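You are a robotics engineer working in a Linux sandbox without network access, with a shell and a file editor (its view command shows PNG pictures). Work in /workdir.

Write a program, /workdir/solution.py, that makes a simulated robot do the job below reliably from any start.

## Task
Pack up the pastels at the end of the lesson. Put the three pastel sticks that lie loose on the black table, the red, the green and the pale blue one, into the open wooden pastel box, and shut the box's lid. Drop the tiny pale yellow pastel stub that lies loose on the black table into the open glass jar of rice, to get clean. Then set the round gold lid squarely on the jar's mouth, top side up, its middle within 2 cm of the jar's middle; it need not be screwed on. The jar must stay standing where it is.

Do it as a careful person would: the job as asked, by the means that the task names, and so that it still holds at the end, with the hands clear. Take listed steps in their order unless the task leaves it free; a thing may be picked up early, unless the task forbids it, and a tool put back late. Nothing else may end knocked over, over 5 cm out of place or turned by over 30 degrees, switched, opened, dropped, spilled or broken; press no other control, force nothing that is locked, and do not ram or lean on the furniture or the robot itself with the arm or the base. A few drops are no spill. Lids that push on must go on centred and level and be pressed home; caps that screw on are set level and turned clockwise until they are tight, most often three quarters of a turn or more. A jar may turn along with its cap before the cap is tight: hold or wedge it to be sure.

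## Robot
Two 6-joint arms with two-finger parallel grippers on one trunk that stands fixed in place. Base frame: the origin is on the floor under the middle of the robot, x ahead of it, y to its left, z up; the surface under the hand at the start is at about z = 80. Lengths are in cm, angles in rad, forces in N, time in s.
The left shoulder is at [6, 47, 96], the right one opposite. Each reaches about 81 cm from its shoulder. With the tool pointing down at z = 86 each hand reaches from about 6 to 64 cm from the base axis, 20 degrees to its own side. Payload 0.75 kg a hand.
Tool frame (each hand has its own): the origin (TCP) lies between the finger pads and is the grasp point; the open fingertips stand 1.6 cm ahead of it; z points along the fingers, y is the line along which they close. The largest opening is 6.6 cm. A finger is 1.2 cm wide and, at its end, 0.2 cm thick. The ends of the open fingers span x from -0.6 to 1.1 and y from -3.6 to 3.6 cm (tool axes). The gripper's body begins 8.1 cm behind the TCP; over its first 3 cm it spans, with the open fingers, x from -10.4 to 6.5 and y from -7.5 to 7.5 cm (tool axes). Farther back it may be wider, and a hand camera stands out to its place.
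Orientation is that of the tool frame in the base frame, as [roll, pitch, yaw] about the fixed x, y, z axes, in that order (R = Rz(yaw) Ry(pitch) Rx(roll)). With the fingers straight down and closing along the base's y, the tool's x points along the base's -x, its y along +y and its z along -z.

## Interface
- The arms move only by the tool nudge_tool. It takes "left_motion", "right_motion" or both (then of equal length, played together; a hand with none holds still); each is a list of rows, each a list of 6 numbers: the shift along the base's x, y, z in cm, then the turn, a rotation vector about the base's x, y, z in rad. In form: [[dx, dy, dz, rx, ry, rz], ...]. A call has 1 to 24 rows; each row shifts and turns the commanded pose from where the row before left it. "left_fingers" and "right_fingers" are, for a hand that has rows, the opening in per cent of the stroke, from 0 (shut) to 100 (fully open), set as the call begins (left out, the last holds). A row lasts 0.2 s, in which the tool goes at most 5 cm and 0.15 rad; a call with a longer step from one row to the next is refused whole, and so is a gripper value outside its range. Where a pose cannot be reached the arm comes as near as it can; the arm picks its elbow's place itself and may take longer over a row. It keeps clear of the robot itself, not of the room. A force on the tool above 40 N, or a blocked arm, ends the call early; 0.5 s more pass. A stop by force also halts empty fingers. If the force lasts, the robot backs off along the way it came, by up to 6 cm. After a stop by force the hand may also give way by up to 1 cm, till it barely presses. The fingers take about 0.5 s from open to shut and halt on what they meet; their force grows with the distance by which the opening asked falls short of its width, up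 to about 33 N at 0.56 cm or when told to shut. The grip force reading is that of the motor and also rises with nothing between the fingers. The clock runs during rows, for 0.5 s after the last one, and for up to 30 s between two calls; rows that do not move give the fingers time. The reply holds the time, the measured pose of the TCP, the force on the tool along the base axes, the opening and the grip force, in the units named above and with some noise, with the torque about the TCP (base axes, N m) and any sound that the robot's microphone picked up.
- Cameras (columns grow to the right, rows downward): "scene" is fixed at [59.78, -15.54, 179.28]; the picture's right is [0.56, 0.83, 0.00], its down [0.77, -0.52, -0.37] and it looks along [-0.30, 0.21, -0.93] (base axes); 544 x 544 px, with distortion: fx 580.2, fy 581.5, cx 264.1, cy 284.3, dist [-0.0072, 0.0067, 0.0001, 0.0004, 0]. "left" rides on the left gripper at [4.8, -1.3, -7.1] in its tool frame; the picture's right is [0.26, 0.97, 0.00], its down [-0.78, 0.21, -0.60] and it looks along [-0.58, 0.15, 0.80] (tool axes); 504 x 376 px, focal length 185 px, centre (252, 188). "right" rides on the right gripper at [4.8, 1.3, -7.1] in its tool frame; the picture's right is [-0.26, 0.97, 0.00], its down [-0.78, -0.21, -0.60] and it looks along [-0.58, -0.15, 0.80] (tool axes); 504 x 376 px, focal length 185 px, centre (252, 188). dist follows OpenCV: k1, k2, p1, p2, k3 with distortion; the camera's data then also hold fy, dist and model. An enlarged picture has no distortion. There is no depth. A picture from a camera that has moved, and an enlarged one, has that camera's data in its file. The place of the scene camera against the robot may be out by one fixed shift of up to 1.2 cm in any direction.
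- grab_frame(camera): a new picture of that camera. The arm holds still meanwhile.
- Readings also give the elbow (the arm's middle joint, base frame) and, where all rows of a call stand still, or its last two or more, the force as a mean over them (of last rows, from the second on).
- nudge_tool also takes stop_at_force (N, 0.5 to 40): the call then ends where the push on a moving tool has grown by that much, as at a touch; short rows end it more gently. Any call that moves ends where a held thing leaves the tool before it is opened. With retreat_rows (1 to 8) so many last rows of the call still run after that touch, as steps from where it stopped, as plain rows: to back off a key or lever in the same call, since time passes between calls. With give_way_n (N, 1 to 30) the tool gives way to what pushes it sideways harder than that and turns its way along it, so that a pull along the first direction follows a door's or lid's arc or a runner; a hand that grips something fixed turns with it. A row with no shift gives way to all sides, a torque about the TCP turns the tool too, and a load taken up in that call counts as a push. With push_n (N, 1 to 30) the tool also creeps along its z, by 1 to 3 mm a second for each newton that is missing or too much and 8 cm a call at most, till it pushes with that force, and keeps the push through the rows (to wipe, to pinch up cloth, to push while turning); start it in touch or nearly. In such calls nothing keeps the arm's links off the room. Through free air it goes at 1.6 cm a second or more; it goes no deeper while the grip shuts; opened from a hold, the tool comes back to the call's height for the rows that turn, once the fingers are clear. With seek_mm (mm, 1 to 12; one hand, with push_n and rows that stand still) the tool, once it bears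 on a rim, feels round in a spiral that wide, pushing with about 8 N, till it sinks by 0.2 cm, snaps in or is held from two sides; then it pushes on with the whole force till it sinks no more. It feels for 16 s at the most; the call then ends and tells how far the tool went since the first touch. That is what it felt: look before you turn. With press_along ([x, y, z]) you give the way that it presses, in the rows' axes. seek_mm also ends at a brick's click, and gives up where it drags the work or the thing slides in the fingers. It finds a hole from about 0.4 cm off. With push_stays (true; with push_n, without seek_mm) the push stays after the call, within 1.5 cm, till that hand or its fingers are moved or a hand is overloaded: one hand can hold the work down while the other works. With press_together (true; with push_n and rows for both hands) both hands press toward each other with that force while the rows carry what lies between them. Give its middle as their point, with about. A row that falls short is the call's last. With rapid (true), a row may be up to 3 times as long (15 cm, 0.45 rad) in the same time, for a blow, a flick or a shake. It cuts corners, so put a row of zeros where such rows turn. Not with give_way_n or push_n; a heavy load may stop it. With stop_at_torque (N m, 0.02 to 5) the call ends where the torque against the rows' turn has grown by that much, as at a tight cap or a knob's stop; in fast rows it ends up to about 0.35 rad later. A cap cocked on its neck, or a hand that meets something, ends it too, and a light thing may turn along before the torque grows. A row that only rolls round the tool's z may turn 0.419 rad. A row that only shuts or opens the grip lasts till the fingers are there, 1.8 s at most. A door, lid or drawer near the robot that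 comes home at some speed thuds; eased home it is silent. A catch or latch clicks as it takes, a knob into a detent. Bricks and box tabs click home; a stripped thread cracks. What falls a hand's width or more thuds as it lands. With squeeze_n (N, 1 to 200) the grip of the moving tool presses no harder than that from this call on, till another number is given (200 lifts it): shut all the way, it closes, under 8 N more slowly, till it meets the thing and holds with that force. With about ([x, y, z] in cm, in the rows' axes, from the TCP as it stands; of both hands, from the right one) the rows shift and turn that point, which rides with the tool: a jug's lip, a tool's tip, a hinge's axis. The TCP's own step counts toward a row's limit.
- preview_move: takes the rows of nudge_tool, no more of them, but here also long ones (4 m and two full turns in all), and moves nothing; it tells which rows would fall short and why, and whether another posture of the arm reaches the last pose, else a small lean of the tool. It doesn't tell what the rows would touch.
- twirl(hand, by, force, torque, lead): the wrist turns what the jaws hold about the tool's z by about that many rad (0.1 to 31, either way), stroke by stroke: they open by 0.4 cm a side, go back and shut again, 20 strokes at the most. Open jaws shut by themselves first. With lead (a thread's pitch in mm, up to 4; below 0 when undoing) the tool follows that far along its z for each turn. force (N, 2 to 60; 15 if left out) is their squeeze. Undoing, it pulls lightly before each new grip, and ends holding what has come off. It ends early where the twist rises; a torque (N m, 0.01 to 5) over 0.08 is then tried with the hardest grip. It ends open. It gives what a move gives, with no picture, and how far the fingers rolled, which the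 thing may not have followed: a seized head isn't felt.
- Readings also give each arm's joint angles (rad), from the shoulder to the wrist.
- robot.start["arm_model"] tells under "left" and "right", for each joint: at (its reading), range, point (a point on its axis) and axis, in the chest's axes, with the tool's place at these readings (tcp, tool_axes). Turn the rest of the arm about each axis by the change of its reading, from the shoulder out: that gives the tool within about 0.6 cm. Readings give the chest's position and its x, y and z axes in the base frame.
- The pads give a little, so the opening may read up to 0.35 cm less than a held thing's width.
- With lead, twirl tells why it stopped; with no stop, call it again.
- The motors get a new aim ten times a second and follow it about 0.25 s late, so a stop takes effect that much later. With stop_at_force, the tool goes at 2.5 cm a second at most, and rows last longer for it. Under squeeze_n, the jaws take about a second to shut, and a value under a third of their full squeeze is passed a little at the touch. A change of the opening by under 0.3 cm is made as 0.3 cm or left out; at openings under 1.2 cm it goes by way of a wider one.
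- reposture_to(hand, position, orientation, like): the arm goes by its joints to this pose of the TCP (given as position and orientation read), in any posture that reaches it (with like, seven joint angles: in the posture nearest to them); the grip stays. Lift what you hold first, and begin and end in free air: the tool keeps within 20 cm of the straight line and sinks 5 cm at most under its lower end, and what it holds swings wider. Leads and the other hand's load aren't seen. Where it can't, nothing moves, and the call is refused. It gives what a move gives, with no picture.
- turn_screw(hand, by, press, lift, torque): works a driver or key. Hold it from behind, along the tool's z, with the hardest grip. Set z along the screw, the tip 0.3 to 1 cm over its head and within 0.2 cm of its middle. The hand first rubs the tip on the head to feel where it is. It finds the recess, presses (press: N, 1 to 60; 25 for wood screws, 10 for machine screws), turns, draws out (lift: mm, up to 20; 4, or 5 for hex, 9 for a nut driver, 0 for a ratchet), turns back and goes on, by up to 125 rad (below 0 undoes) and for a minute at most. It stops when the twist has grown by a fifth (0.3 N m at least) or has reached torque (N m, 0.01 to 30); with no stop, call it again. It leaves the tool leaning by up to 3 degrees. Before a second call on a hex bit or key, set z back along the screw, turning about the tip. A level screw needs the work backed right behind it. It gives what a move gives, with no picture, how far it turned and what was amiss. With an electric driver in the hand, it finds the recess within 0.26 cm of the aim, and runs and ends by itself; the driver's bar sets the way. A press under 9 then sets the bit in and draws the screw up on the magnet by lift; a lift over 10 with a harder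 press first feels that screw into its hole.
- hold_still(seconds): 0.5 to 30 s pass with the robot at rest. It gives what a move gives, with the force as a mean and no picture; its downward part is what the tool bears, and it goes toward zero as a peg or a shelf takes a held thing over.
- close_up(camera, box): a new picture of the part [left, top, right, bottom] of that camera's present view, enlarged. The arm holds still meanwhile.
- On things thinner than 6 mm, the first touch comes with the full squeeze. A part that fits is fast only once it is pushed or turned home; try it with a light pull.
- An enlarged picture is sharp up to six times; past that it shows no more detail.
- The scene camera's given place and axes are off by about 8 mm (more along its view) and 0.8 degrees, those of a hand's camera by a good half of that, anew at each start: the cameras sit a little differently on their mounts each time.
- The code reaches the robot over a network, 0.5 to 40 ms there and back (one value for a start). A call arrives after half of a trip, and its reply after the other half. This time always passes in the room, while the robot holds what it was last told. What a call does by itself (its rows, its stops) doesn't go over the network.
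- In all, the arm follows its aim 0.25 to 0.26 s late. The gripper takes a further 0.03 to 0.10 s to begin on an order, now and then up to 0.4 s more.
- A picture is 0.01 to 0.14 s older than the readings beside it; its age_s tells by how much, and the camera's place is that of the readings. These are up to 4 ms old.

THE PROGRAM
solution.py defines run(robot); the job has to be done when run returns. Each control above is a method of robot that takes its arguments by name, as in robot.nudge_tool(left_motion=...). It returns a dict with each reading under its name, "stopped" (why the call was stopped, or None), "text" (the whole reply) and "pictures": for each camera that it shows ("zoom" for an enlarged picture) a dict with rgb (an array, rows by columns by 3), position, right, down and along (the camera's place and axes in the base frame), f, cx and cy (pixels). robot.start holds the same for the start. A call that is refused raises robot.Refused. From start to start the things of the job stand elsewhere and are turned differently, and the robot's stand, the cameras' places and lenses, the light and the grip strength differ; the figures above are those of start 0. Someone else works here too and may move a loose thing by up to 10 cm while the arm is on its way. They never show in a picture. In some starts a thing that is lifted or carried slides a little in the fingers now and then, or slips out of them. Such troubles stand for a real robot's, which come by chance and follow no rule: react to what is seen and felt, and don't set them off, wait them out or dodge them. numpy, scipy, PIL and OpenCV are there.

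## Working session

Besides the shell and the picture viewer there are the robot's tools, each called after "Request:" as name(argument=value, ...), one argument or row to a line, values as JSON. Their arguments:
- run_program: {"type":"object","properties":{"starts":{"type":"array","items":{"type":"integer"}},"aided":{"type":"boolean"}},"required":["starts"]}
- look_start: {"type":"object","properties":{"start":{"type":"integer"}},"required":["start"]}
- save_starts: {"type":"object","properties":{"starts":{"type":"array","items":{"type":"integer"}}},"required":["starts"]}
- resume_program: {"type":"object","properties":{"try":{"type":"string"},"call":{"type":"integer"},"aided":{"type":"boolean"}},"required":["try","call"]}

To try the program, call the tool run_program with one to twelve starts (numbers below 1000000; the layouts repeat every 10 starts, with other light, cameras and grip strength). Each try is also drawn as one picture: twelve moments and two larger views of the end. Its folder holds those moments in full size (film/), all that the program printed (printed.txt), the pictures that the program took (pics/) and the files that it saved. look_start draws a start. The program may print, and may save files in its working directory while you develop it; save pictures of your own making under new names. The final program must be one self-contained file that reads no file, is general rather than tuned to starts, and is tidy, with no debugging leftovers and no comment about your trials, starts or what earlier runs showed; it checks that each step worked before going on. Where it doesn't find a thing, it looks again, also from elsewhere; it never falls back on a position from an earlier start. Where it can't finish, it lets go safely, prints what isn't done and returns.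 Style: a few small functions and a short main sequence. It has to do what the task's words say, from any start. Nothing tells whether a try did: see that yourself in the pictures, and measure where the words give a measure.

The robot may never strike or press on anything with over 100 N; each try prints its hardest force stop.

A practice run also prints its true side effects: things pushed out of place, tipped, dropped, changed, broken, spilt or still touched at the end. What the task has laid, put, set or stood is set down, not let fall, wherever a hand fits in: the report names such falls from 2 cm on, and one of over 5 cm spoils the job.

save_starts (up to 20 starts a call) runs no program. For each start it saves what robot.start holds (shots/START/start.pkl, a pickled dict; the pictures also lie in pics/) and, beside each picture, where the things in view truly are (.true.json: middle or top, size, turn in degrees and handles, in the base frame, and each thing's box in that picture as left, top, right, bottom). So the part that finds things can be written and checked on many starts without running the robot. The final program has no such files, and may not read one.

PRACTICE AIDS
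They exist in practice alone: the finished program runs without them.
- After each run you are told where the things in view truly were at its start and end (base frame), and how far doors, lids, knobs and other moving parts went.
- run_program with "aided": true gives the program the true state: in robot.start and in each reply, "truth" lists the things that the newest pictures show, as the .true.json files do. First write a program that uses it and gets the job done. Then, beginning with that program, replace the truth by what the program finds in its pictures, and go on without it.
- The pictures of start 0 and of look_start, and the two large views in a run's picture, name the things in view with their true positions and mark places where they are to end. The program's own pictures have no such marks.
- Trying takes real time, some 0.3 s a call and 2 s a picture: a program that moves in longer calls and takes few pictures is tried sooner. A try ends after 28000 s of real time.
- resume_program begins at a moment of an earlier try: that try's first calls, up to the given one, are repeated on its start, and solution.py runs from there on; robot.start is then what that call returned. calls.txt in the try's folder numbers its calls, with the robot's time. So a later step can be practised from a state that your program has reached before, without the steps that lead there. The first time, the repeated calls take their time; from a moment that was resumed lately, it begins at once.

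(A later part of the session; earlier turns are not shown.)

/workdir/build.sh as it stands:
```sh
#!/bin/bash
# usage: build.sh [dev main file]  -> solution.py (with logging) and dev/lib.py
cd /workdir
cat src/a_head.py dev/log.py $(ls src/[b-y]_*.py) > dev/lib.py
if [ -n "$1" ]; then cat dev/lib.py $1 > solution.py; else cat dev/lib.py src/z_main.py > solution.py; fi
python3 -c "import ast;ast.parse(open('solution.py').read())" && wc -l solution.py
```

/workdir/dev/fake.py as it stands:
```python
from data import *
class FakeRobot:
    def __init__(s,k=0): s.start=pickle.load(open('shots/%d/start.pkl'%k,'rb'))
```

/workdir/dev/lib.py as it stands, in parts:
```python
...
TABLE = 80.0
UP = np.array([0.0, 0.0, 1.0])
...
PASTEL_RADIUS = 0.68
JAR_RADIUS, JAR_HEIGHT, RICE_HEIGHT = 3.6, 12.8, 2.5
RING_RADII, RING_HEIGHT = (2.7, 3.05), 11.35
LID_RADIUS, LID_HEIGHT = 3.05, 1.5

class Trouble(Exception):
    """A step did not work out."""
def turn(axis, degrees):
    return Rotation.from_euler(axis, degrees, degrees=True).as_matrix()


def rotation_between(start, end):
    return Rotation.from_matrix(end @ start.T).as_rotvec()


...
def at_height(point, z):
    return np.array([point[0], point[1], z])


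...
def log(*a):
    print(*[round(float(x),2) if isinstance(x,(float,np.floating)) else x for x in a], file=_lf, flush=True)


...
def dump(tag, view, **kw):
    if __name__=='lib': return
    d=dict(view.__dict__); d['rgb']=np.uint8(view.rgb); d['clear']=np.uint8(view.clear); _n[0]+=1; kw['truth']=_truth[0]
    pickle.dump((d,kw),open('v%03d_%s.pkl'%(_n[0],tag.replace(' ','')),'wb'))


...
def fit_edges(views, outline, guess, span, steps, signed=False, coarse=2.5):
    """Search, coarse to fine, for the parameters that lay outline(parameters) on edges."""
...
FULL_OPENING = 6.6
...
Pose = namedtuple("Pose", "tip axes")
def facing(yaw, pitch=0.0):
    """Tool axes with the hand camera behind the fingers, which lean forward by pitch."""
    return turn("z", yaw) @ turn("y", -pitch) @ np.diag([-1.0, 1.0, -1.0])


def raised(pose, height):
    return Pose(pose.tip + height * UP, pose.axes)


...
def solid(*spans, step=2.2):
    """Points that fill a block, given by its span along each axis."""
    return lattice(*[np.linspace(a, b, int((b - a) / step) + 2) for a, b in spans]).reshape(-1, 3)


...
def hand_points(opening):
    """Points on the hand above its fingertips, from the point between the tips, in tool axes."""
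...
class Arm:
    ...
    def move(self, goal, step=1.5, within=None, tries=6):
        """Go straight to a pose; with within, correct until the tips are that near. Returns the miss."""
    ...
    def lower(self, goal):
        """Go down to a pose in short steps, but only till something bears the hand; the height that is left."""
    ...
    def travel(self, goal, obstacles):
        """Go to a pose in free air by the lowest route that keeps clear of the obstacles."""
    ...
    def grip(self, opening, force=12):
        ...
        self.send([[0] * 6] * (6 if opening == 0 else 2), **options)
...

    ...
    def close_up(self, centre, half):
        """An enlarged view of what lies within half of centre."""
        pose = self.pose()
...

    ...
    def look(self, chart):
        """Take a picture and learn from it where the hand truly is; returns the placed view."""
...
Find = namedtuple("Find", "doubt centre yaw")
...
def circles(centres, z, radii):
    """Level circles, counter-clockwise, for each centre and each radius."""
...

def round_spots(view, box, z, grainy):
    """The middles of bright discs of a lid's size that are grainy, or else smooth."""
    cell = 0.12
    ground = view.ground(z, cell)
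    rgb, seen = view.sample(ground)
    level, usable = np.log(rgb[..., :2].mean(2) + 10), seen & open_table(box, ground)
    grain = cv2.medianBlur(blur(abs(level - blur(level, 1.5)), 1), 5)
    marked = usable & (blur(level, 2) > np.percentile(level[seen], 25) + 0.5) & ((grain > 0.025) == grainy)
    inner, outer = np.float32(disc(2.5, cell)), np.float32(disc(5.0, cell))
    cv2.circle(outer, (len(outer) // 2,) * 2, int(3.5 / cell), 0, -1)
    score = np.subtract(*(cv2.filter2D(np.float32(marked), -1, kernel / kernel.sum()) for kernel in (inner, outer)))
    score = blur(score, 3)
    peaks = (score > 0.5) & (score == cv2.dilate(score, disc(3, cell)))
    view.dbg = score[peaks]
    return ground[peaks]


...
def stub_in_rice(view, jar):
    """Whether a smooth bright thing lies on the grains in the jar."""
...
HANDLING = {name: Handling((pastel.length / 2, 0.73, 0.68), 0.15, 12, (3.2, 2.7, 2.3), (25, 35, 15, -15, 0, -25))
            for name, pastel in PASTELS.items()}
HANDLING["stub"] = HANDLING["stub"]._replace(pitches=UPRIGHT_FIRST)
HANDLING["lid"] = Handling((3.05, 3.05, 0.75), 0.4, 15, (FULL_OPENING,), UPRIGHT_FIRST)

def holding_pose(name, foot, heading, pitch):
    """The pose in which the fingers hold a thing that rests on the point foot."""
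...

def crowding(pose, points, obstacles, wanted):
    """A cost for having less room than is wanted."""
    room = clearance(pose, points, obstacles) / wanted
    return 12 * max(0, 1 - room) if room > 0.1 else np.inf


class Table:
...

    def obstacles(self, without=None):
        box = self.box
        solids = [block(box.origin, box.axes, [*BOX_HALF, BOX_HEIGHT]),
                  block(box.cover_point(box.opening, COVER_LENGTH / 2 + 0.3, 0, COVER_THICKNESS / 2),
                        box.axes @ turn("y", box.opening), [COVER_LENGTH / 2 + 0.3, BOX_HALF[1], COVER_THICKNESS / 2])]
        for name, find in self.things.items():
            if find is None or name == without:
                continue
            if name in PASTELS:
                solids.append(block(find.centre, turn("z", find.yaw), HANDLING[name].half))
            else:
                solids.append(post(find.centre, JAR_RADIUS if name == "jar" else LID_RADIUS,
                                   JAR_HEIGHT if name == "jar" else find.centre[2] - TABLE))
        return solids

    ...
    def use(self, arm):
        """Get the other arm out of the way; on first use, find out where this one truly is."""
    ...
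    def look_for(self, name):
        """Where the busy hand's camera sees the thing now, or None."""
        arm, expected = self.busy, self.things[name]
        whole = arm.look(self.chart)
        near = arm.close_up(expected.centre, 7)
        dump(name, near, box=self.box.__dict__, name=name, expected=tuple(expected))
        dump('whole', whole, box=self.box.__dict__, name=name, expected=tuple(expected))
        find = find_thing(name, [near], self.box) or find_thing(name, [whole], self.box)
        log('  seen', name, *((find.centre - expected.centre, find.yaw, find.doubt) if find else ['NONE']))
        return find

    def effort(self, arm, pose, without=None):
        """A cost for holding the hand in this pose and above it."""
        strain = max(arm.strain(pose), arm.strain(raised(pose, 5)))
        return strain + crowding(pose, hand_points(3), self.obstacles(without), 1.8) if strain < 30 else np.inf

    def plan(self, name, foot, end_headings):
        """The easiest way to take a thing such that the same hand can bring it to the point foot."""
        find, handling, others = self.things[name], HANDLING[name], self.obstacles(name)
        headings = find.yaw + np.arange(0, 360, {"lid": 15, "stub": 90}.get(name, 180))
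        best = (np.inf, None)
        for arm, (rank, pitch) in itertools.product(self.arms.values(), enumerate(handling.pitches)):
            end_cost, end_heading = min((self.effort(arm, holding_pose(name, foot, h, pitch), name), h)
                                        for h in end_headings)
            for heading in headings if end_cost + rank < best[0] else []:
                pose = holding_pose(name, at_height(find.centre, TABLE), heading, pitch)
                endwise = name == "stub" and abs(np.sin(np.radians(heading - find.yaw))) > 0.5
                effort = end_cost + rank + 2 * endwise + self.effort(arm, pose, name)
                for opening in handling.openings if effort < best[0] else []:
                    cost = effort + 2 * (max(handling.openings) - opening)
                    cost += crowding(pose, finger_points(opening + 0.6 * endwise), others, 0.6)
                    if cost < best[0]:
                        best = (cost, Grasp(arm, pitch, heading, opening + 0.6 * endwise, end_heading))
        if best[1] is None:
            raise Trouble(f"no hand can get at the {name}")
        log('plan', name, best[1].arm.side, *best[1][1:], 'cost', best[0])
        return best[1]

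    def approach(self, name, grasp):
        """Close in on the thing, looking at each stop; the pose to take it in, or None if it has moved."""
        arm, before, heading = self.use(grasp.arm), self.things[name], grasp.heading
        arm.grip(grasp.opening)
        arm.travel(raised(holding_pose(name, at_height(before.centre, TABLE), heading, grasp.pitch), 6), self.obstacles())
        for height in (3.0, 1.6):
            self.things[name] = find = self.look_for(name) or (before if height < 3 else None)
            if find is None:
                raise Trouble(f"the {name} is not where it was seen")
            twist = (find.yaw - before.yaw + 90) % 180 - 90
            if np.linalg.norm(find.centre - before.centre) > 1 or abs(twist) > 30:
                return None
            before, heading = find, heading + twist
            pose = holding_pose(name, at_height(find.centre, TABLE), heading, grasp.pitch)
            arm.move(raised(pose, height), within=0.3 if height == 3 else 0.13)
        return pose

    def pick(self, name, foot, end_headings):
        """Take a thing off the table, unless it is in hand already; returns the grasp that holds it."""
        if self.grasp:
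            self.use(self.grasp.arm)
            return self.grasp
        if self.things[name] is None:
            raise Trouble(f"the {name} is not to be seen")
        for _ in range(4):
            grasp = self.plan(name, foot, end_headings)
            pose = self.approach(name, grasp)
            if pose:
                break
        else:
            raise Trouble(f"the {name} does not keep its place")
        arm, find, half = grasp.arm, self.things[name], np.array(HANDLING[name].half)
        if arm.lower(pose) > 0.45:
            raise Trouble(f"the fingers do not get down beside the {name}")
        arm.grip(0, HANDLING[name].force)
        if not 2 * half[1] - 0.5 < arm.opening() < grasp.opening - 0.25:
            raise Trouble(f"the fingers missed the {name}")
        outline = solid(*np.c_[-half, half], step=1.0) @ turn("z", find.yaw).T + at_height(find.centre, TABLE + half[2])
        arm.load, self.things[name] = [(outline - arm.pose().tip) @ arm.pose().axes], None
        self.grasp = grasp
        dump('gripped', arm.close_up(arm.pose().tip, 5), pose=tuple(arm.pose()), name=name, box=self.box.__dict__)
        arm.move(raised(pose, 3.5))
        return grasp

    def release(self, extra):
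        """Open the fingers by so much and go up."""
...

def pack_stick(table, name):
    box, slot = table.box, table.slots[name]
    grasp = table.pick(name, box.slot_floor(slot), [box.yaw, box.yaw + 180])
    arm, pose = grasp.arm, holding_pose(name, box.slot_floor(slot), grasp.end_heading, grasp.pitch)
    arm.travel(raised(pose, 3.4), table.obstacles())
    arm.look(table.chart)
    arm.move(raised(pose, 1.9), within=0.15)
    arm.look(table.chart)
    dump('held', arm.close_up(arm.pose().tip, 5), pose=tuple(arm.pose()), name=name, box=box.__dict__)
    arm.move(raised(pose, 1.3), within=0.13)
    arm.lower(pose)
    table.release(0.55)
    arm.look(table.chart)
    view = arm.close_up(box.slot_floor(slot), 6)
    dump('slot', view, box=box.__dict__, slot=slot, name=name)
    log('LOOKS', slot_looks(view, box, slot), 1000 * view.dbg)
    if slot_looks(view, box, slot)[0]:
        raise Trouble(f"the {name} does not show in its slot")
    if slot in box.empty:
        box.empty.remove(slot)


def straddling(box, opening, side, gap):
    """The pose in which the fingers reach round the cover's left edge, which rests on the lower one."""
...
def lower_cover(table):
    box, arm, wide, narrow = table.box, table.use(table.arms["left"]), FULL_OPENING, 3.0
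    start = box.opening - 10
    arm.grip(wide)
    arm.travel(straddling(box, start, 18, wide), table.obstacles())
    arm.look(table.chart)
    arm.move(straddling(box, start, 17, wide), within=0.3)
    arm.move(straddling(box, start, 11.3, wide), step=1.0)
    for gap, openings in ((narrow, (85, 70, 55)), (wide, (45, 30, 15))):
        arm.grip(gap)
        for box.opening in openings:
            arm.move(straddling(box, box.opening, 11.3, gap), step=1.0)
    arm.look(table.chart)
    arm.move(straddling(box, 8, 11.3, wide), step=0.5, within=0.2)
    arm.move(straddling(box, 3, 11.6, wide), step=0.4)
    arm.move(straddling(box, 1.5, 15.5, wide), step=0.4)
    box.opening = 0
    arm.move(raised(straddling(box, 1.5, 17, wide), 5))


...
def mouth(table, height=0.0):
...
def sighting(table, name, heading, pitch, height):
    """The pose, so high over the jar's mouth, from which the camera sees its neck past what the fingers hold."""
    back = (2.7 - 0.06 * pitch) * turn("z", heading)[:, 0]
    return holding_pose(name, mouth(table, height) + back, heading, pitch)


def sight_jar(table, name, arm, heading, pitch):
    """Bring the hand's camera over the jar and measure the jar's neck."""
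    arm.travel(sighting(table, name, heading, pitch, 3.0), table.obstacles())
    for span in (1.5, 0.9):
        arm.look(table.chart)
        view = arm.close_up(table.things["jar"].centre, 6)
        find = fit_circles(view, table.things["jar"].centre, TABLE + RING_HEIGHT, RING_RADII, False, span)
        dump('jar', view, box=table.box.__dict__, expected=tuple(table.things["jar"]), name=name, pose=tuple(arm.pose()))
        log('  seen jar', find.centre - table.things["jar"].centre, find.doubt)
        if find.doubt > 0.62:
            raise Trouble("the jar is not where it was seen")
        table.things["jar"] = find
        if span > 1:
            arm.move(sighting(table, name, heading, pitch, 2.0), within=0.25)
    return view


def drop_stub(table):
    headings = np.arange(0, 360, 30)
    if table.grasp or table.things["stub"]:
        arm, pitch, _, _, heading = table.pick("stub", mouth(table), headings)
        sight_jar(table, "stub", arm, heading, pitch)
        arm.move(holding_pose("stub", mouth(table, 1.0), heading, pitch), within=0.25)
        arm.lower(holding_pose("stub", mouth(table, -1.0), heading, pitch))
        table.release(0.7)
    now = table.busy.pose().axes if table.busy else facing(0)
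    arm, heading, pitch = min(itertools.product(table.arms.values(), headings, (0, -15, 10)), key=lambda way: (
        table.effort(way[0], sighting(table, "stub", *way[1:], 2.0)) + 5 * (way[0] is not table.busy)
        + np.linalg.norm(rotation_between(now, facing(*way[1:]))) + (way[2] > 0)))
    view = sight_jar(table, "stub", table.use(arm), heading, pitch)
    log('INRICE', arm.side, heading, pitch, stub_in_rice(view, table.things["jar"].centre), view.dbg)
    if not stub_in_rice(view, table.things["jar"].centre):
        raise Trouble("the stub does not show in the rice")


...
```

View /workdir/pics/m.png

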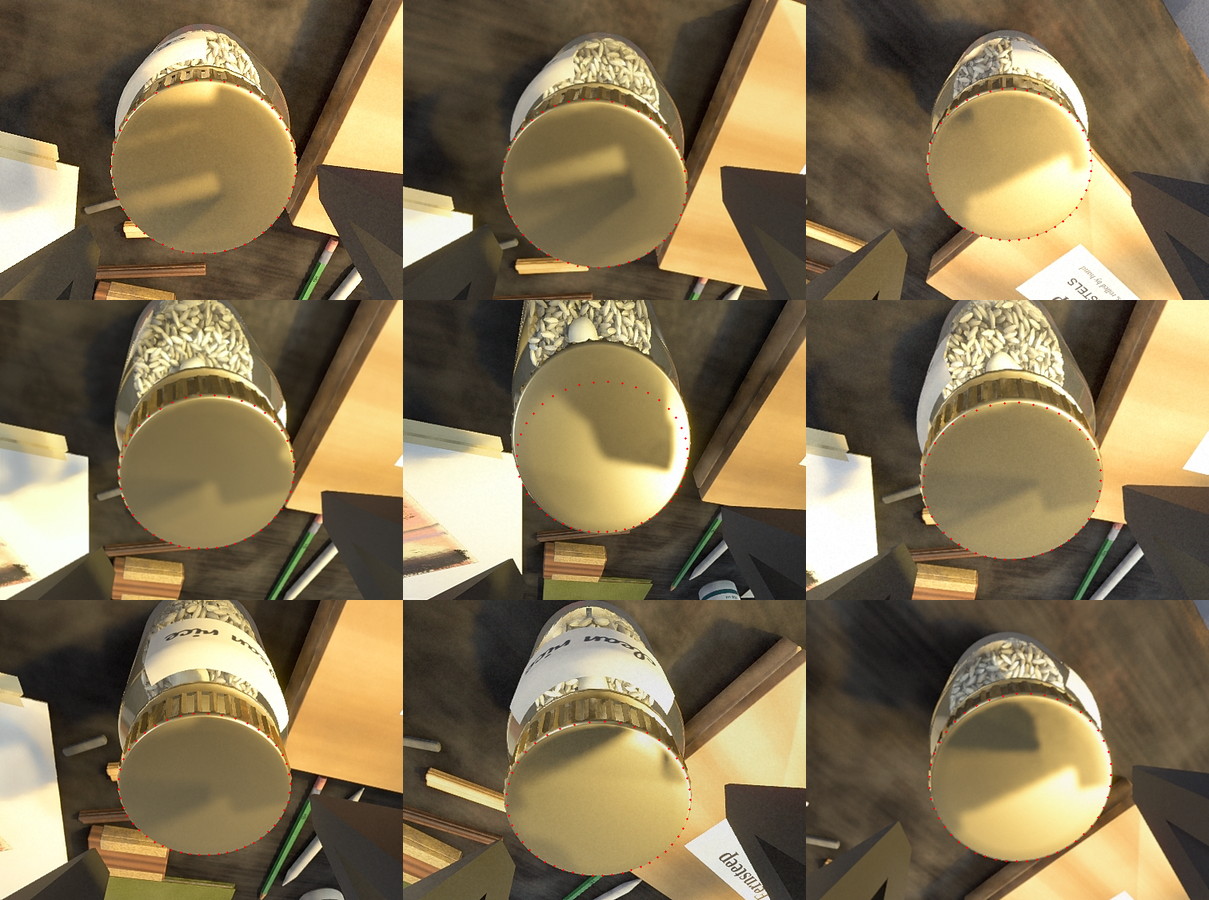

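```bash
cd /workdir && python3 - <<'EOF'
def sub(f, a, b, n=1):
    s=open(f).read()
    assert s.count(a)>=1, (f,a)
    open(f,'w').write(s.replace(a,b) if n==0 else s.replace(a,b,n))

sub('src/a_head.py',"LID_RADIUS, LID_HEIGHT = 3.05, 1.5","LID_RADIUS, LID_HEIGHT, LID_SEAT = 3.05, 1.5, 0.85")
f='src/g_find.py'
sub(f,"def round_spots(",'''def fit_rim(view, start, ways, steps):
    """The middle and tilt of the lid's top, searched from start along these ways; and the fit's quality."""
    rim = circles(np.zeros((1, 2)), 0, [LID_RADIUS - 0.05])[0, 0]

    def outline(tries):
        places = start + tries @ ways
        return (rim @ Rotation.from_rotvec(-places[:, 3:]).as_matrix() + places[:, None, :3])[:, None]

    best, support = fit_edges([view], outline, np.zeros(len(ways)), np.ones(len(ways)), steps, coarse=3)
    return start + best @ ways, support


def round_spots(''')

f='src/h_job.py'
sub(f,"def crowding(",'''def hovering(pose, height):
    """Above a pose, and so far back that the camera has the place between the fingers in view."""
    return Pose(pose.tip + height * (UP - max(0, pose.axes[2, 0]) * np.cross(pose.axes[:, 1], -UP)), pose.axes)


def foot_of(name, find):
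    return find.centre - (LID_HEIGHT if name == "lid" else PASTEL_RADIUS) * UP


def outline_of(name, find):
    """Points on the outside of a thing."""
    half = np.array(HANDLING[name].half)
    points = solid(*np.c_[-half, half], step=0.7)
    if name == "lid":
        points = np.concatenate([circles(np.zeros((1, 2)), z, [LID_RADIUS])[0, 0] for z in (-half[2], half[2])])
    return points @ turn("z", find.yaw).T + foot_of(name, find) + half[2] * UP


def crowding(''')
sub(f,"""        strain = max(arm.strain(pose), arm.strain(raised(pose, 5)))
        return strain + crowding(pose, hand_points(3), self.obstacles(without), 1.8) if strain < 30 else np.inf
""","""        poses = [pose, hovering(pose, 5)]
        strain = max(map(arm.strain, poses))
        if strain > 30:
            return np.inf
        return strain + max(crowding(pose, hand_points(3), self.obstacles(without), 1.8) for pose in poses)
""")
sub(f,"pose = holding_pose(name, at_height(find.centre, TABLE), heading, pitch)","pose = holding_pose(name, foot_of(name, find), heading, pitch)")
sub(f,"arm.travel(raised(holding_pose(name, at_height(before.centre, TABLE), heading, grasp.pitch), 6), self.obstacles())",
      "arm.travel(hovering(holding_pose(name, foot_of(name, before), heading, grasp.pitch), 6), self.obstacles())")
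sub(f,"""            pose = holding_pose(name, at_height(find.centre, TABLE), heading, grasp.pitch)
            arm.move(raised(pose, height), within=0.3 if height == 3 else 0.13)
        return pose
""","""            pose = holding_pose(name, foot_of(name, find), heading, grasp.pitch)
            arm.move(hovering(pose, 3.0), within=0.3) if first else arm.move(raised(pose, 1.6), within=0.13)
        return pose
""")
sub(f,"""        for height in (3.0, 1.6):
            self.things[name] = find = self.look_for(name) or (before if height < 3 else None)
""","""        for first in (True, False):
            self.things[name] = find = self.look_for(name) or (None if first else before)
""")
sub(f,"""        whole = arm.look(self.chart)
        near =""","""        whole = arm.look(self.chart)
        if foot_of(name, expected)[2] > TABLE + 0.1:
            return expected
        near =""")
sub(f,"""            if find is None or name == without:
""","""            if find is None or name == without or (name == "jar" and without == "lid" and self.lid_on_jar()):
""")
sub(f,"    def obstacles(self","""    def lid_on_jar(self):
        return self.things["lid"] is not None and self.things["lid"].centre[2] > TABLE + JAR_HEIGHT

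    def obstacles(self""")
sub(f,"""        arm, find, half = grasp.arm, self.things[name], np.array(HANDLING[name].half)
""","""        arm, outline = grasp.arm, outline_of(name, self.things[name])
""")
sub(f,"2 * half[1] - 0.5","2 * HANDLING[name].half[1] - 0.5")
sub(f,"""        outline = solid(*np.c_[-half, half], step=1.0) @ turn("z", find.yaw).T + at_height(find.centre, TABLE + half[2])
""","")
sub(f,"0.4, 15, (FULL_OPENING,)","0.4, 20, (FULL_OPENING,)")

f='src/i_steps.py'
sub(f,"""    for gap, openings in ((narrow, (85, 70, 55)), (wide, (45, 30, 15))):
        arm.grip(gap)
        for box.opening in openings:
            arm.move(straddling(box, box.opening, 11.3, gap), step=1.0)
    arm.look(table.chart)
    arm.move(straddling(box, 8, 11.3, wide), step=0.5, within=0.2)
    arm.move(straddling(box, 3, 11.6, wide), step=0.4)
""","""    for gap, openings in ((narrow, (85, 70, 55)), (wide, (45, 30, 15))):
        arm.grip(gap)
        for box.opening in openings:
            arm.move(straddling(box, box.opening, 11.1, gap), step=1.0)
    arm.look(table.chart)
    arm.move(straddling(box, 8, 11.8, wide), step=0.5, within=0.25)
    arm.move(straddling(box, 3, 12.1, wide), step=0.4)
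""")
sub(f,"arm.move(straddling(box, start, 11.3, wide), step=1.0)","arm.move(straddling(box, start, 11.1, wide), step=1.0)")
s=open(f).read()
a=s.index("def drop_stub(")
s=s[:a]+'''def view_jar(table):
    """A view down on the jar, from the empty hand that gets there most easily."""
    now = table.busy.pose().axes if table.busy else facing(0)
    arm, heading, pitch = min(itertools.product(table.arms.values(), HEADINGS, (0, -15, 10)), key=lambda way: (
        table.effort(way[0], sighting(table, "stub", *way[1:], 3.5)) + 5 * (way[0] is not table.busy)
        + np.linalg.norm(rotation_between(now, facing(*way[1:]))) + (way[2] > 0)))
    table.use(arm).travel(sighting(table, "stub", heading, pitch, 3.5), table.obstacles())
    arm.look(table.chart)
    log('  view_jar', arm.side, heading, pitch)
    return arm.close_up(table.things["jar"].centre, 7)


def drop_stub(table):
    if table.grasp or table.things["stub"]:
        arm, pitch, _, _, heading = table.pick("stub", mouth(table), HEADINGS)
        sight_jar(table, "stub", arm, heading, pitch)
        arm.move(holding_pose("stub", mouth(table, 1.0), heading, pitch), within=0.25)
        arm.lower(holding_pose("stub", mouth(table, -1.0), heading, pitch))
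        table.release(0.7)
    view = view_jar(table)
    dump('rice', view, jar=table.things['jar'].centre)
    log('INRICE', stub_in_rice(view, table.things["jar"].centre), view.dbg)
    if not stub_in_rice(view, table.things["jar"].centre):
        raise Trouble("the stub does not show in the rice")


def seating(table, arm, pitch):
    """Measure how the lid lies in the fingers; the pose that brings it level to the height of the jar's mouth."""
    here, view = arm.pose(), arm.close_up(arm.pose().tip, 5)
    view.clear[:] = 1
    dump('held', view, pose=tuple(arm.pose()), name='lid', jar=table.things['jar'].centre, box=table.box.__dict__)
    top = here.tip + LID_HEIGHT * UP - holding_pose("lid", np.zeros(3), 0, pitch).tip
    ways = np.array([np.r_[0.9 * np.cross(here.axes[:, 1], UP), 0, 0, 0], np.r_[0.9 * UP, 0, 0, 0],
                     np.r_[0, 0, 0, 0.3 * here.axes[:, 1]]])
    fit, support = fit_rim(view, np.r_[top, 0, 0, 0], ways, 23)
    log('INHAND', fit[:3] - top, np.degrees(fit[3:]), support)
    level = Rotation.from_rotvec(-fit[3:]).as_matrix()
    return Pose(mouth(table, LID_HEIGHT) + level @ (here.tip - fit[:3]), level @ here.axes)


def set_lid(table):
    arm, pitch, _, _, heading = table.pick("lid", mouth(table), HEADINGS)
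    for tries_left in (2, 1, 0):
        sight_jar(table, "lid", arm, heading, pitch)
        pose = seating(table, arm, pitch)
        arm.move(raised(pose, 1.0), within=0.12)
        arm.move(raised(pose, 0.3), within=0.07)
        left = arm.lower(raised(pose, -LID_SEAT - 0.15))
        log('SEAT', left)
        if left < 0.35 or not tries_left:
            break
        arm.move(raised(pose, 2.5))
    table.release(1)


def cap_jar(table):
    for _ in range(3):
        if table.grasp or table.things["lid"]:
            set_lid(table)
        view, seated = view_jar(table), np.r_[mouth(table, LID_HEIGHT - LID_SEAT), 0, 0, 0]
        dump('capped', view, jar=table.things['jar'].centre)
        fit, _ = fit_rim(view, seated + [0, 0, 0.3, 0, 0, 0], np.diag([1.8, 1.8, 0.8, 0, 0, 0])[:3], 29)
        fit, support = fit_rim(view, fit, np.diag([0.4, 0.4, 0.3, 0.2, 0.2, 0])[:5], 7)
        log('CAPPED', fit[:3] - seated[:3], np.degrees(fit[3:]), support)
        if support < 0.5:
            raise Trouble("the gold lid is not to be seen")
        if np.all(abs(fit - seated) < [0.7, 0.7, 0.4, 0.09, 0.09, 1]):
            return
        table.things["lid"] = Find(1 - support, fit[:3], 0.0)
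    raise Trouble("the gold lid lies askew on the jar")


'''
s=s.replace("def pack_stick(","HEADINGS = np.arange(0, 360, 30)\n\n\ndef pack_stick(")
s=s.replace("""            arm.move(sighting(table, name, heading, pitch, 2.0), within=0.25)
    return view
""","""            arm.move(sighting(table, name, heading, pitch, 2.0), within=0.25)
""")
s=s.replace("back = (2.7 - 0.06 * pitch)","back = (3.0 - 0.05 * pitch)")
open(f,'w').write(s)
EOF
./build.sh; python3 - <<'EOF'
import sys; sys.path[:0]=['/workdir/dev','/workdir']
from lib import *
for p in (35,-25):
    P=Pose(np.zeros(3),facing(90,p)); print(P.axes[:,2], hovering(P,6).tip)
EOF
```

```text
1261 solution.py
[ 0.    0.57 -0.82] [0. 0. 6.]
[-0.   -0.42 -0.91] [0.   2.54 6.  ]
```

```bash
cd /workdir && sed -i 's/(UP - max(0, pose.axes\[2, 0\]) \* np.cross(pose.axes\[:, 1\], -UP))/(UP + min(0, pose.axes[2, 0]) * np.cross(pose.axes[:, 1], UP))/' src/h_job.py && ./build.sh && python3 - <<'EOF'
import sys; sys.path[:0]=['/workdir/dev','/workdir']
from lib import *
for p in (35,-25):
    P=Pose(np.zeros(3),facing(90,p)); print(P.axes[:,2], hovering(P,6).tip)
EOF
python3 dev/t12.py | grep -v time | head -40
```

```text
1261 solution.py
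[ 0.    0.57 -0.82] [-0.   -3.44  6.  ]
[-0.   -0.42 -0.91] [0. 0. 6.]
start 1
   plan red stick left -15 327.9 3.2 179.5 cost 3.4
   plan green stick left 25 261.2 3.2 -0.5 cost 0.5
   plan blue stick left 25 276.6 2.3 -0.5 cost 11.4
   plan stub right 35 100.8 3.8 0 cost 8.6
   plan lid right 0 45.0 6.6 30 cost 0.0
start 2
   plan red stick left 25 -159.3 3.2 1.0 cost 0.9
   plan green stick left 25 311.8 3.2 1.0 cost 0.4
   plan blue stick left 25 270.7 3.2 1.0 cost 0.5
   plan stub right -15 278.0 3.2 180 cost 3.0
   plan lid right 15 30.0 6.6 30 cost 1.0
start 3
   plan red stick left 15 351.3 3.2 0.2 cost 3.4
   plan green stick left 25 -156.7 3.2 0.2 cost 2.9
   plan blue stick left 25 52.6 3.2 0.2 cost 1.1
   plan stub right 0 55.4 3.2 60 cost 0.0
   plan lid right 0 45.0 6.6 60 cost 0.1
start 4
   plan red stick left -25 329.4 3.2 179.4 cost 6.4
   plan green stick left 35 4.2 3.2 -0.6 cost 2.0
   plan blue stick left 25 324.7 3.2 -0.6 cost 3.1
   plan stub right 0 106.3 3.2 30 cost 0.2
   plan lid right 15 135.0 6.6 30 cost 1.5
start 5
   plan red stick left 15 343.1 3.2 -0.9 cost 3.1
   plan green stick left 25 307.5 3.2 -0.9 cost 0.7
   plan blue stick left -15 294.1 3.2 179.1 cost 3.6
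   plan stub right -15 109.1 2.3 330 cost 23.2
   plan lid right 25 90.0 6.6 30 cost 3.3
start 6
   plan red stick left 25 -171.5 3.2 -0.5 cost 1.1
   plan green stick left 25 308.1 3.2 -0.5 cost 1.7
   plan blue stick left -15 321.4 3.2 179.5 cost 3.6
   plan stub right 0 99.8 3.2 120 cost 1.1
   plan lid right 15 45.0 6.6 30 cost 1.0
start 7
   plan red stick left -15 344.7 3.2 180.0 cost 3.6
   plan green stick left 25 274.5 3.2 0.0 cost 0.4
   plan blue stick left -15 330.1 3.2 180.0 cost 3.6
```

Request:
run_program(
  starts=[102,215,331,447,553,668,774,886,999,1010],
)

```text
start 102: the program ran to its end; ended at 273 s after 239 calls; force stops 0; side effects: none; picture: runs/015_start102/film.png
truly, at the start (base frame, cm): scarlet pastel middle [38.9, 37.1, 80.6], turned 19.0 degrees; wooden pastel box middle [45.0, 12.0, 81.1], turned -90.0 degrees; leaf green pastel middle [48.6, 41.0, 80.6], turned -49.0 degrees; sky blue pastel middle [31.4, 23.0, 80.7], turned 89.0 degrees; pastel box lid middle [56.9, 12.0, 90.5], turned to 104.0 degrees (shut 0.0, open 104.0); butter pastel stub middle [50.8, -15.1, 80.7], turned -82.0 degrees; rice jar middle [43.1, -7.7, 86.4], turned -90.0 degrees; jar lid middle [45.0, -21.0, 80.7], turned -90.0 degrees; lemon pastel middle [40.7, 19.4, 81.5], turned 3.0 degrees; gold pastel middle [41.3, 15.5, 81.4], turned 2.0 degrees; white pastel middle [41.0, 22.9, 81.5], turned -1.0 degrees; ochre pastel middle [41.0, 12.1, 81.5], turned -1.0 degrees; rose pastel middle [40.8, 1.1, 81.4], turned 1.0 degrees; crimson pastel middle [41.0, 4.8, 81.4], turned 0.0 degrees; cobalt pastel middle [48.8, 19.2, 81.4], turned 2.0 degrees; turquoise pastel middle [49.1, 15.6, 81.4], turned -2.0 degrees
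truly, at the end (base frame, cm): wooden pastel box middle [44.9, 12.2, 81.1], turned -90.0 degrees; pastel box lid middle [44.9, 12.2, 83.3], turned to -0.0 degrees (shut 0.0, open 104.0); rice jar middle [43.0, -7.7, 86.4], turned -90.0 degrees; jar lid middle [43.0, -7.7, 92.7], turned -74.0 degrees
truly, parts that move: pastel box lid turns from 0 (shut) to 104 (open) degrees: 104 at the start, -0 to 104 on the way, -0 at the end; fixative pump slides from 0 (shut) to 6 (open) mm: -0 at the start, -0 to -0 on the way, -0 at the end

start 215: the program ran to its end; ended at 360 s after 337 calls; force stops 0; side effects: none; picture: runs/015_start215/film.png
truly, at the start (base frame, cm): scarlet pastel middle [31.4, 26.1, 80.6], turned 164.0 degrees; wooden pastel box middle [40.0, 7.0, 81.1], turned -90.0 degrees; leaf green pastel middle [42.2, 38.2, 80.6], turned -51.0 degrees; sky blue pastel middle [24.3, 19.3, 80.7], turned -63.0 degrees; pastel box lid middle [51.9, 7.0, 90.5], turned to 104.0 degrees (shut 0.0, open 104.0); butter pastel stub middle [37.0, -10.6, 80.7], turned -66.0 degrees; rice jar middle [40.2, -17.6, 86.4], turned 82.0 degrees; jar lid middle [40.0, -26.0, 80.7], turned -90.0 degrees; rose pastel middle [35.8, -3.9, 81.4], turned 1.0 degrees; crimson pastel middle [36.0, -0.2, 81.4], turned 0.0 degrees; ochre pastel middle [36.0, 7.1, 81.5], turned -1.0 degrees; white pastel middle [36.0, 17.9, 81.5], turned -1.0 degrees; ash grey pastel middle [44.1, -3.9, 81.4], turned 2.0 degrees; lemon pastel middle [35.7, 14.4, 81.5], turned 3.0 degrees; umber pastel middle [44.1, -0.4, 81.5], turned 3.0 degrees; gold pastel middle [36.3, 10.5, 81.4], turned 2.0 degrees
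truly, at the end (base frame, cm): wooden pastel box middle [39.8, 7.2, 81.1], turned -91.0 degrees; pastel box lid middle [39.7, 7.2, 83.3], turned to -0.0 degrees (shut 0.0, open 104.0); butter pastel stub middle [39.8, -17.7, 83.1], turned 163.0 degrees; rice jar middle [40.1, -17.8, 86.4], turned 82.0 degrees; jar lid middle [40.1, -17.8, 92.7], turned -137.0 degrees; cream pastel middle [53.8, -42.4, 80.7], turned -52.0 degrees
truly, parts that move: pastel box lid turns from 0 (shut) to 104 (open) degrees: 104 at the start, -0 to 104 on the way, -0 at the end; fixative pump slides from 0 (shut) to 6 (open) mm: -0 at the start, -0 to -0 on the way, -0 at the end
the gold lid lies askew on the jar

start 331: the program ran to its end; ended at 317 s after 312 calls; force stops 0; side effects: none; picture: runs/015_start331/film.png
truly, at the start (base frame, cm): scarlet pastel middle [31.6, 21.7, 80.6], turned -32.0 degrees; wooden pastel box middle [40.0, 2.0, 81.1], turned -90.0 degrees; leaf green pastel middle [47.4, 26.6, 80.6], turned 82.0 degrees; sky blue pastel middle [29.1, 7.9, 80.7], turned 96.0 degrees; pastel box lid middle [51.9, 2.0, 90.5], turned to 104.0 degrees (shut 0.0, open 104.0); butter pastel stub middle [35.7, -24.7, 80.7], turned -166.0 degrees; rice jar middle [38.7, -18.4, 86.4], turned -8.0 degrees; jar lid middle [40.0, -31.0, 80.7], turned -90.0 degrees; lemon pastel middle [35.7, 9.4, 81.5], turned 3.0 degrees; gold pastel middle [36.3, 5.5, 81.4], turned 2.0 degrees; rose pastel middle [35.8, -8.9, 81.4], turned 1.0 degrees; white pastel middle [36.0, 12.9, 81.5], turned -1.0 degrees; ochre pastel middle [36.0, 2.1, 81.5], turned -1.0 degrees; crimson pastel middle [36.0, -5.2, 81.4], turned 0.0 degrees; ash grey pastel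 middle [44.1, -8.9, 81.4], turned 2.0 degrees; cobalt pastel middle [43.8, 9.2, 81.4], turned 2.0 degrees
truly, at the end (base frame, cm): wooden pastel box middle [40.0, 1.9, 81.1], turned -90.0 degrees; pastel box lid middle [39.9, 1.9, 83.3], turned to -0.0 degrees (shut 0.0, open 104.0); butter pastel stub middle [38.2, -18.6, 83.0], turned 87.0 degrees; rice jar middle [38.6, -18.6, 86.4], turned -8.0 degrees; jar lid middle [38.6, -18.6, 92.7], turned -118.0 degrees; cream pastel middle [53.8, -47.4, 80.7], turned -52.0 degrees
truly, parts that move: pastel box lid turns from 0 (shut) to 104 (open) degrees: 104 at the start, -0 to 104 on the way, -0 at the end; fixative pump slides from 0 (shut) to 6 (open) mm: -0 at the start, -0 to -0 on the way, -0 at the end

start 447: the program ran to its end; ended at 430 s after 380 calls; force stops 0; side effects: rice jar/cap is still touched; picture: runs/015_start447/film.png
truly, at the start (base frame, cm): scarlet pastel middle [34.5, 26.4, 80.6], turned -15.0 degrees; wooden pastel box middle [45.0, 2.0, 81.1], turned -90.0 degrees; leaf green pastel middle [43.6, 19.8, 80.6], turned 94.0 degrees; sky blue pastel middle [29.8, 17.2, 80.7], turned 151.0 degrees; pastel box lid middle [56.9, 2.0, 90.5], turned to 104.0 degrees (shut 0.0, open 104.0); butter pastel stub middle [38.9, -35.3, 80.7], turned 19.0 degrees; rice jar middle [49.8, -17.1, 86.4], turned -96.0 degrees; jar lid middle [45.0, -31.0, 80.7], turned -90.0 degrees; lemon pastel middle [40.7, 9.4, 81.5], turned 3.0 degrees; gold pastel middle [41.3, 5.5, 81.4], turned 2.0 degrees; ochre pastel middle [41.0, 2.1, 81.5], turned -1.0 degrees; white pastel middle [41.0, 12.9, 81.5], turned -1.0 degrees; crimson pastel middle [41.0, -5.2, 81.4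], turned 0.0 degrees; rose pastel middle [40.8, -8.9, 81.4], turned 1.0 degrees; cobalt pastel middle [48.8, 9.2, 81.4], turned 2.0 degrees; turquoise pastel middle [49.1, 5.6, 81.4], turned -2.0 degrees
truly, at the end (base frame, cm): wooden pastel box middle [45.0, 2.0, 81.1], turned -90.0 degrees; pastel box lid middle [44.9, 2.0, 83.3], turned to -0.0 degrees (shut 0.0, open 104.0); butter pastel stub middle [51.5, -20.8, 83.0], turned -117.0 degrees; rice jar middle [51.6, -20.1, 86.4], turned -104.0 degrees; jar lid middle [23.8, -43.1, 107.9], turned 130.0 degrees
truly, parts that move: pastel box lid turns from 0 (shut) to 104 (open) degrees: 104 at the start, -0 to 104 on the way, -0 at the end; fixative pump slides from 0 (shut) to 6 (open) mm: -0 at the start, -0 to -0 on the way, -0 at the end
the fingers missed the lid
no hand can get at the lid
no hand can get at the lid
no hand can get at the lid

start 553: the program ran to its end; ended at 252 s after 226 calls; force stops 0; side effects: none; picture: runs/015_start553/film.png
truly, at the start (base frame, cm): scarlet pastel middle [36.3, 29.7, 80.6], turned -8.0 degrees; wooden pastel box middle [40.0, 12.0, 81.1], turned -90.0 degrees; leaf green pastel middle [38.1, 41.7, 80.6], turned -157.0 degrees; sky blue pastel middle [26.8, 13.7, 80.7], turned 53.0 degrees; pastel box lid middle [51.9, 12.0, 90.5], turned to 104.0 degrees (shut 0.0, open 104.0); butter pastel stub middle [27.3, -28.2, 80.7], turned -123.0 degrees; rice jar middle [33.2, -7.2, 86.4], turned -100.0 degrees; jar lid middle [40.0, -21.0, 80.7], turned -90.0 degrees; rose pastel middle [35.8, 1.1, 81.4], turned 1.0 degrees; lemon pastel middle [35.7, 19.4, 81.5], turned 3.0 degrees; white pastel middle [36.0, 22.9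, 81.5], turned -1.0 degrees; gold pastel middle [36.3, 15.5, 81.4], turned 2.0 degrees; crimson pastel middle [36.0, 4.8, 81.4], turned 0.0 degrees; ochre pastel middle [36.1, 12.1, 81.5], turned -1.0 degrees; ash grey pastel middle [44.1, 1.1, 81.4], turned 2.0 degrees; cobalt pastel middle [43.8, 19.2, 81.4], turned 2.0 degrees
truly, at the end (base frame, cm): wooden pastel box middle [39.9, 12.0, 81.1], turned -90.0 degrees; pastel box lid middle [39.8, 12.0, 83.3], turned to -0.0 degrees (shut 0.0, open 104.0); butter pastel stub middle [33.3, -7.3, 83.1], turned -127.0 degrees; rice jar middle [33.2, -7.2, 86.4], turned -100.0 degrees; jar lid middle [33.2, -7.2, 92.7], turned -60.0 degrees; cream pastel middle [53.8, -37.4, 80.7], turned -52.0 degrees
truly, parts that move: pastel box lid turns from 0 (shut) to 104 (open) degrees: 104 at the start, -0 to 104 on the way, -0 at the end; fixative pump slides from 0 (shut) to 6 (open) mm: -0 at the start, -0 to -0 on the way, -0 at the end

start 668: the program ran to its end; ended at 348 s after 303 calls; force stops 0; side effects: rice jar/cap on the floor; picture: runs/015_start668/film.png
truly, at the start (base frame, cm): scarlet pastel middle [32.0, 34.0, 80.6], turned -20.0 degrees; wooden pastel box middle [40.0, 12.0, 81.1], turned -90.0 degrees; leaf green pastel middle [44.8, 43.8, 80.6], turned -95.0 degrees; sky blue pastel middle [30.0, 29.0, 80.7], turned 25.0 degrees; pastel box lid middle [51.9, 12.0, 90.5], turned to 104.0 degrees (shut 0.0, open 104.0); butter pastel stub middle [25.0, -10.9, 80.7], turned 53.0 degrees; rice jar middle [40.8, -8.0, 86.4], turned -42.0 degrees; jar lid middle [40.0, -21.0, 80.7], turned -90.0 degrees; rose pastel middle [35.8, 1.1, 81.4], turned 1.0 degrees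; crimson pastel middle [36.0, 4.8, 81.4], turned 0.0 degrees; ash grey pastel middle [44.1, 1.1, 81.4], turned 2.0 degrees; umber pastel middle [44.1, 4.6, 81.5], turned 3.0 degrees; ochre pastel middle [36.0, 12.1, 81.5], turned -1.0 degrees; lemon pastel middle [35.7, 19.4, 81.5], turned 3.0 degrees; white pastel middle [36.0, 22.9, 81.5], turned -1.0 degrees; gold pastel middle [36.3, 15.5, 81.4], turned 2.0 degrees
truly, at the end (base frame, cm): wooden pastel box middle [40.0, 11.7, 81.1], turned -90.0 degrees; pastel box lid middle [40.0, 11.7, 83.3], turned to -0.0 degrees (shut 0.0, open 104.0); butter pastel stub middle [40.7, -8.4, 83.2], turned 52.0 degrees; rice jar middle [40.8, -8.0, 86.4], turned -42.0 degrees; jar lid middle [28.7, -191.3, 0.7], turned 87.0 degrees; cream pastel middle [53.8, -37.4, 80.7], turned -52.0 degrees
truly, parts that move: pastel box lid turns from 0 (shut) to 104 (open) degrees: 104 at the start, -0 to 104 on the way, -0 at the end; fixative pump slides from 0 (shut) to 6 (open) mm: -0 at the start, -0 to -0 on the way, -0 at the end
no hand can get at the lid
no hand can get at the lid
no hand can get at the lid
no hand can get at the lid

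start 774: the program ran to its end; ended at 491 s after 525 calls; force stops 0; side effects: none; picture: runs/015_start774/film.png
truly, at the start (base frame, cm): scarlet pastel middle [41.3, 23.9, 80.6], turned -30.0 degrees; wooden pastel box middle [40.0, -3.0, 81.1], turned -90.0 degrees; leaf green pastel middle [47.9, 18.7, 80.6], turned 6.0 degrees; sky blue pastel middle [24.6, 11.5, 80.7], turned -34.0 degrees; pastel box lid middle [51.9, -3.0, 90.5], turned to 104.0 degrees (shut 0.0, open 104.0); butter pastel stub middle [30.3, -34.1, 80.7], turned -72.0 degrees; rice jar middle [41.9, -25.3, 86.4], turned 161.0 degrees; jar lid middle [40.0, -36.0, 80.7], turned -90.0 degrees; lemon pastel middle [35.7, 4.4, 81.5], turned 3.0 degrees; gold pastel middle [36.3, 0.5, 81.4], turned 2.0 degrees; white pastel middle [36.0, 7.9, 81.5], turned -1.0 degrees; ochre pastel middle [36.0, -2.9, 81.5], turned -1.0 degrees; cobalt pastel middle [43.8, 4.2, 81.4], turned 2.0 degrees; turquoise pastel middle [44.1, 0.6, 81.4], turned -2.0 degrees; crimson pastel middle [36.0, -10.2, 81.4], turned 0.0 degrees; pine green pastel middle [44.2, -6.6, 81.4], turned -2.0 degrees
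truly, at the end (base frame, cm): wooden pastel box middle [40.2, -3.1, 81.1], turned -90.0 degrees; pastel box lid middle [40.1, -3.1, 83.3], turned to -0.0 degrees (shut 0.0, open 104.0); butter pastel stub middle [41.5, -25.2, 82.9], turned -159.0 degrees; rice jar middle [41.3, -25.1, 86.4], turned 161.0 degrees; jar lid middle [41.3, -25.1, 92.7], turned 157.0 degrees; graphite stick middle [52.1, -29.1, 80.3], turned 122.0 degrees; cream pastel middle [53.8, -52.4, 80.7], turned -52.0 degrees
truly, parts that move: pastel box lid turns from 0 (shut) to 104 (open) degrees: 104 at the start, -0 to 104 on the way, -0 at the end; fixative pump slides from 0 (shut) to 6 (open) mm: -0 at the start, -0 to -0 on the way, -0 at the end
the gold lid lies askew on the jar
the gold lid lies askew on the jar

start 886: the program ran to its end; ended at 656 s after 643 calls; force stops 0; side effects: none; picture: runs/015_start886/film.png
truly, at the start (base frame, cm): scarlet pastel middle [36.6, 33.2, 80.6], turned -171.0 degrees; wooden pastel box middle [45.0, 7.0, 81.1], turned -90.0 degrees; leaf green pastel middle [45.9, 25.8, 80.6], turned -51.0 degrees; sky blue pastel middle [29.9, 17.3, 80.7], turned -37.0 degrees; pastel box lid middle [56.9, 7.0, 90.5], turned to 104.0 degrees (shut 0.0, open 104.0); butter pastel stub middle [33.6, -22.6, 80.7], turned -75.0 degrees; rice jar middle [46.9, -13.6, 86.4], turned 15.0 degrees; jar lid middle [45.0, -26.0, 80.7], turned -90.0 degrees; lemon pastel middle [40.7, 14.4, 81.5], turned 3.0 degrees; gold pastel middle [41.3, 10.5, 81.4], turned 2.0 degrees; white pastel middle [41.0, 17.9, 81.5], turned -1.0 degrees; ochre pastel middle [41.1, 7.1, 81.5], turned -1.0 degrees; crimson pastel middle [41.0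, -0.2, 81.4], turned 0.0 degrees; rose pastel middle [40.8, -3.9, 81.4], turned 1.0 degrees; cobalt pastel middle [48.8, 14.2, 81.4], turned 2.0 degrees; turquoise pastel middle [49.1, 10.6, 81.4], turned -2.0 degrees
truly, at the end (base frame, cm): wooden pastel box middle [45.0, 6.8, 81.1], turned -90.0 degrees; pastel box lid middle [44.9, 6.8, 83.3], turned to -0.0 degrees (shut 0.0, open 104.0); butter pastel stub middle [46.2, -14.2, 82.9], turned -138.0 degrees; rice jar middle [46.7, -14.3, 86.4], turned 14.0 degrees; jar lid middle [46.7, -14.3, 92.7], turned -169.0 degrees
truly, parts that move: pastel box lid turns from 0 (shut) to 104 (open) degrees: 104 at the start, -0 to 104 on the way, -0 at the end; fixative pump slides from 0 (shut) to 6 (open) mm: -0 at the start, -0 to -0 on the way, -0 at the end
the gold lid lies askew on the jar
the gold lid lies askew on the jar

start 999: the program ran to its end; ended at 257 s after 226 calls; force stops 0; side effects: none; picture: runs/015_start999/film.png
truly, at the start (base frame, cm): scarlet pastel middle [33.7, 29.9, 80.6], turned -41.0 degrees; wooden pastel box middle [40.0, 12.0, 81.1], turned -90.0 degrees; leaf green pastel middle [48.7, 37.9, 80.6], turned -101.0 degrees; sky blue pastel middle [24.5, 22.9, 80.7], turned 55.0 degrees; pastel box lid middle [51.9, 12.0, 90.5], turned to 104.0 degrees (shut 0.0, open 104.0); butter pastel stub middle [28.2, -23.3, 80.7], turned -111.0 degrees; rice jar middle [34.0, -11.2, 86.4], turned -132.0 degrees; jar lid middle [40.0, -21.0, 80.7], turned -90.0 degrees; lemon pastel middle [35.7, 19.4, 81.5], turned 3.0 degrees; white pastel middle [36.0, 22.9, 81.5], turned -1.0 degrees; gold pastel middle [36.3, 15.5, 81.4], turned 2.0 degrees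; ochre pastel middle [36.1, 12.1, 81.5], turned -1.0 degrees; rose pastel middle [35.8, 1.1, 81.4], turned 1.0 degrees; cobalt pastel middle [43.8, 19.2, 81.4], turned 2.0 degrees; crimson pastel middle [36.0, 4.8, 81.4], turned 0.0 degrees; turquoise pastel middle [44.1, 15.6, 81.4], turned -2.0 degrees
truly, at the end (base frame, cm): wooden pastel box middle [39.8, 12.2, 81.1], turned -90.0 degrees; pastel box lid middle [39.8, 12.2, 83.3], turned to -0.0 degrees (shut 0.0, open 104.0); butter pastel stub middle [33.4, -11.6, 83.3], turned 50.0 degrees; rice jar middle [33.9, -11.2, 86.4], turned -132.0 degrees; jar lid middle [33.9, -11.2, 92.7], turned -104.0 degrees; cream pastel middle [53.8, -37.4, 80.7], turned -52.0 degrees
truly, parts that move: pastel box lid turns from 0 (shut) to 104 (open) degrees: 104 at the start, -0 to 104 on the way, -0 at the end; fixative pump slides from 0 (shut) to 6 (open) mm: -0 at the start, -0 to -0 on the way, -0 at the end

start 1010: the program ran to its end; ended at 340 s after 335 calls; force stops 0; side effects: none; picture: runs/015_start1010/film.png
truly, at the start (base frame, cm): scarlet pastel middle [36.9, 20.1, 80.6], turned 109.0 degrees; wooden pastel box middle [40.0, 2.0, 81.1], turned -90.0 degrees; leaf green pastel middle [41.2, 33.3, 80.6], turned 87.0 degrees; sky blue pastel middle [28.1, 11.0, 80.7], turned 174.0 degrees; pastel box lid middle [51.9, 2.0, 90.5], turned to 104.0 degrees (shut 0.0, open 104.0); butter pastel stub middle [34.0, -20.4, 80.7], turned -31.0 degrees; rice jar middle [42.6, -19.3, 86.4], turned -21.0 degrees; jar lid middle [40.0, -31.0, 80.7], turned -90.0 degrees; lemon pastel middle [35.7, 9.4, 81.5], turned 3.0 degrees; white pastel middle [36.0, 12.9, 81.5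], turned -1.0 degrees; gold pastel middle [36.3, 5.5, 81.4], turned 2.0 degrees; rose pastel middle [35.8, -8.9, 81.4], turned 1.0 degrees; ochre pastel middle [36.0, 2.1, 81.5], turned -1.0 degrees; crimson pastel middle [36.0, -5.2, 81.4], turned 0.0 degrees; cobalt pastel middle [43.8, 9.2, 81.4], turned 2.0 degrees; turquoise pastel middle [44.1, 5.6, 81.4], turned -2.0 degrees
truly, at the end (base frame, cm): wooden pastel box middle [40.0, 1.9, 81.1], turned -90.0 degrees; pastel box lid middle [39.9, 1.9, 83.3], turned to -0.0 degrees (shut 0.0, open 104.0); butter pastel stub middle [41.9, -19.3, 83.0], turned -58.0 degrees; rice jar middle [42.2, -19.7, 86.4], turned -21.0 degrees; jar lid middle [42.2, -19.7, 92.7], turned -99.0 degrees; cream pastel middle [53.8, -47.4, 80.7], turned -52.0 degrees
truly, parts that move: pastel box lid turns from 0 (shut) to 104 (open) degrees: 104 at the start, -0 to 104 on the way, -0 at the end; fixative pump slides from 0 (shut) to 6 (open) mm: -0 at the start, -0 to -0 on the way, -0 at the end
the gold lid lies askew on the jar
```

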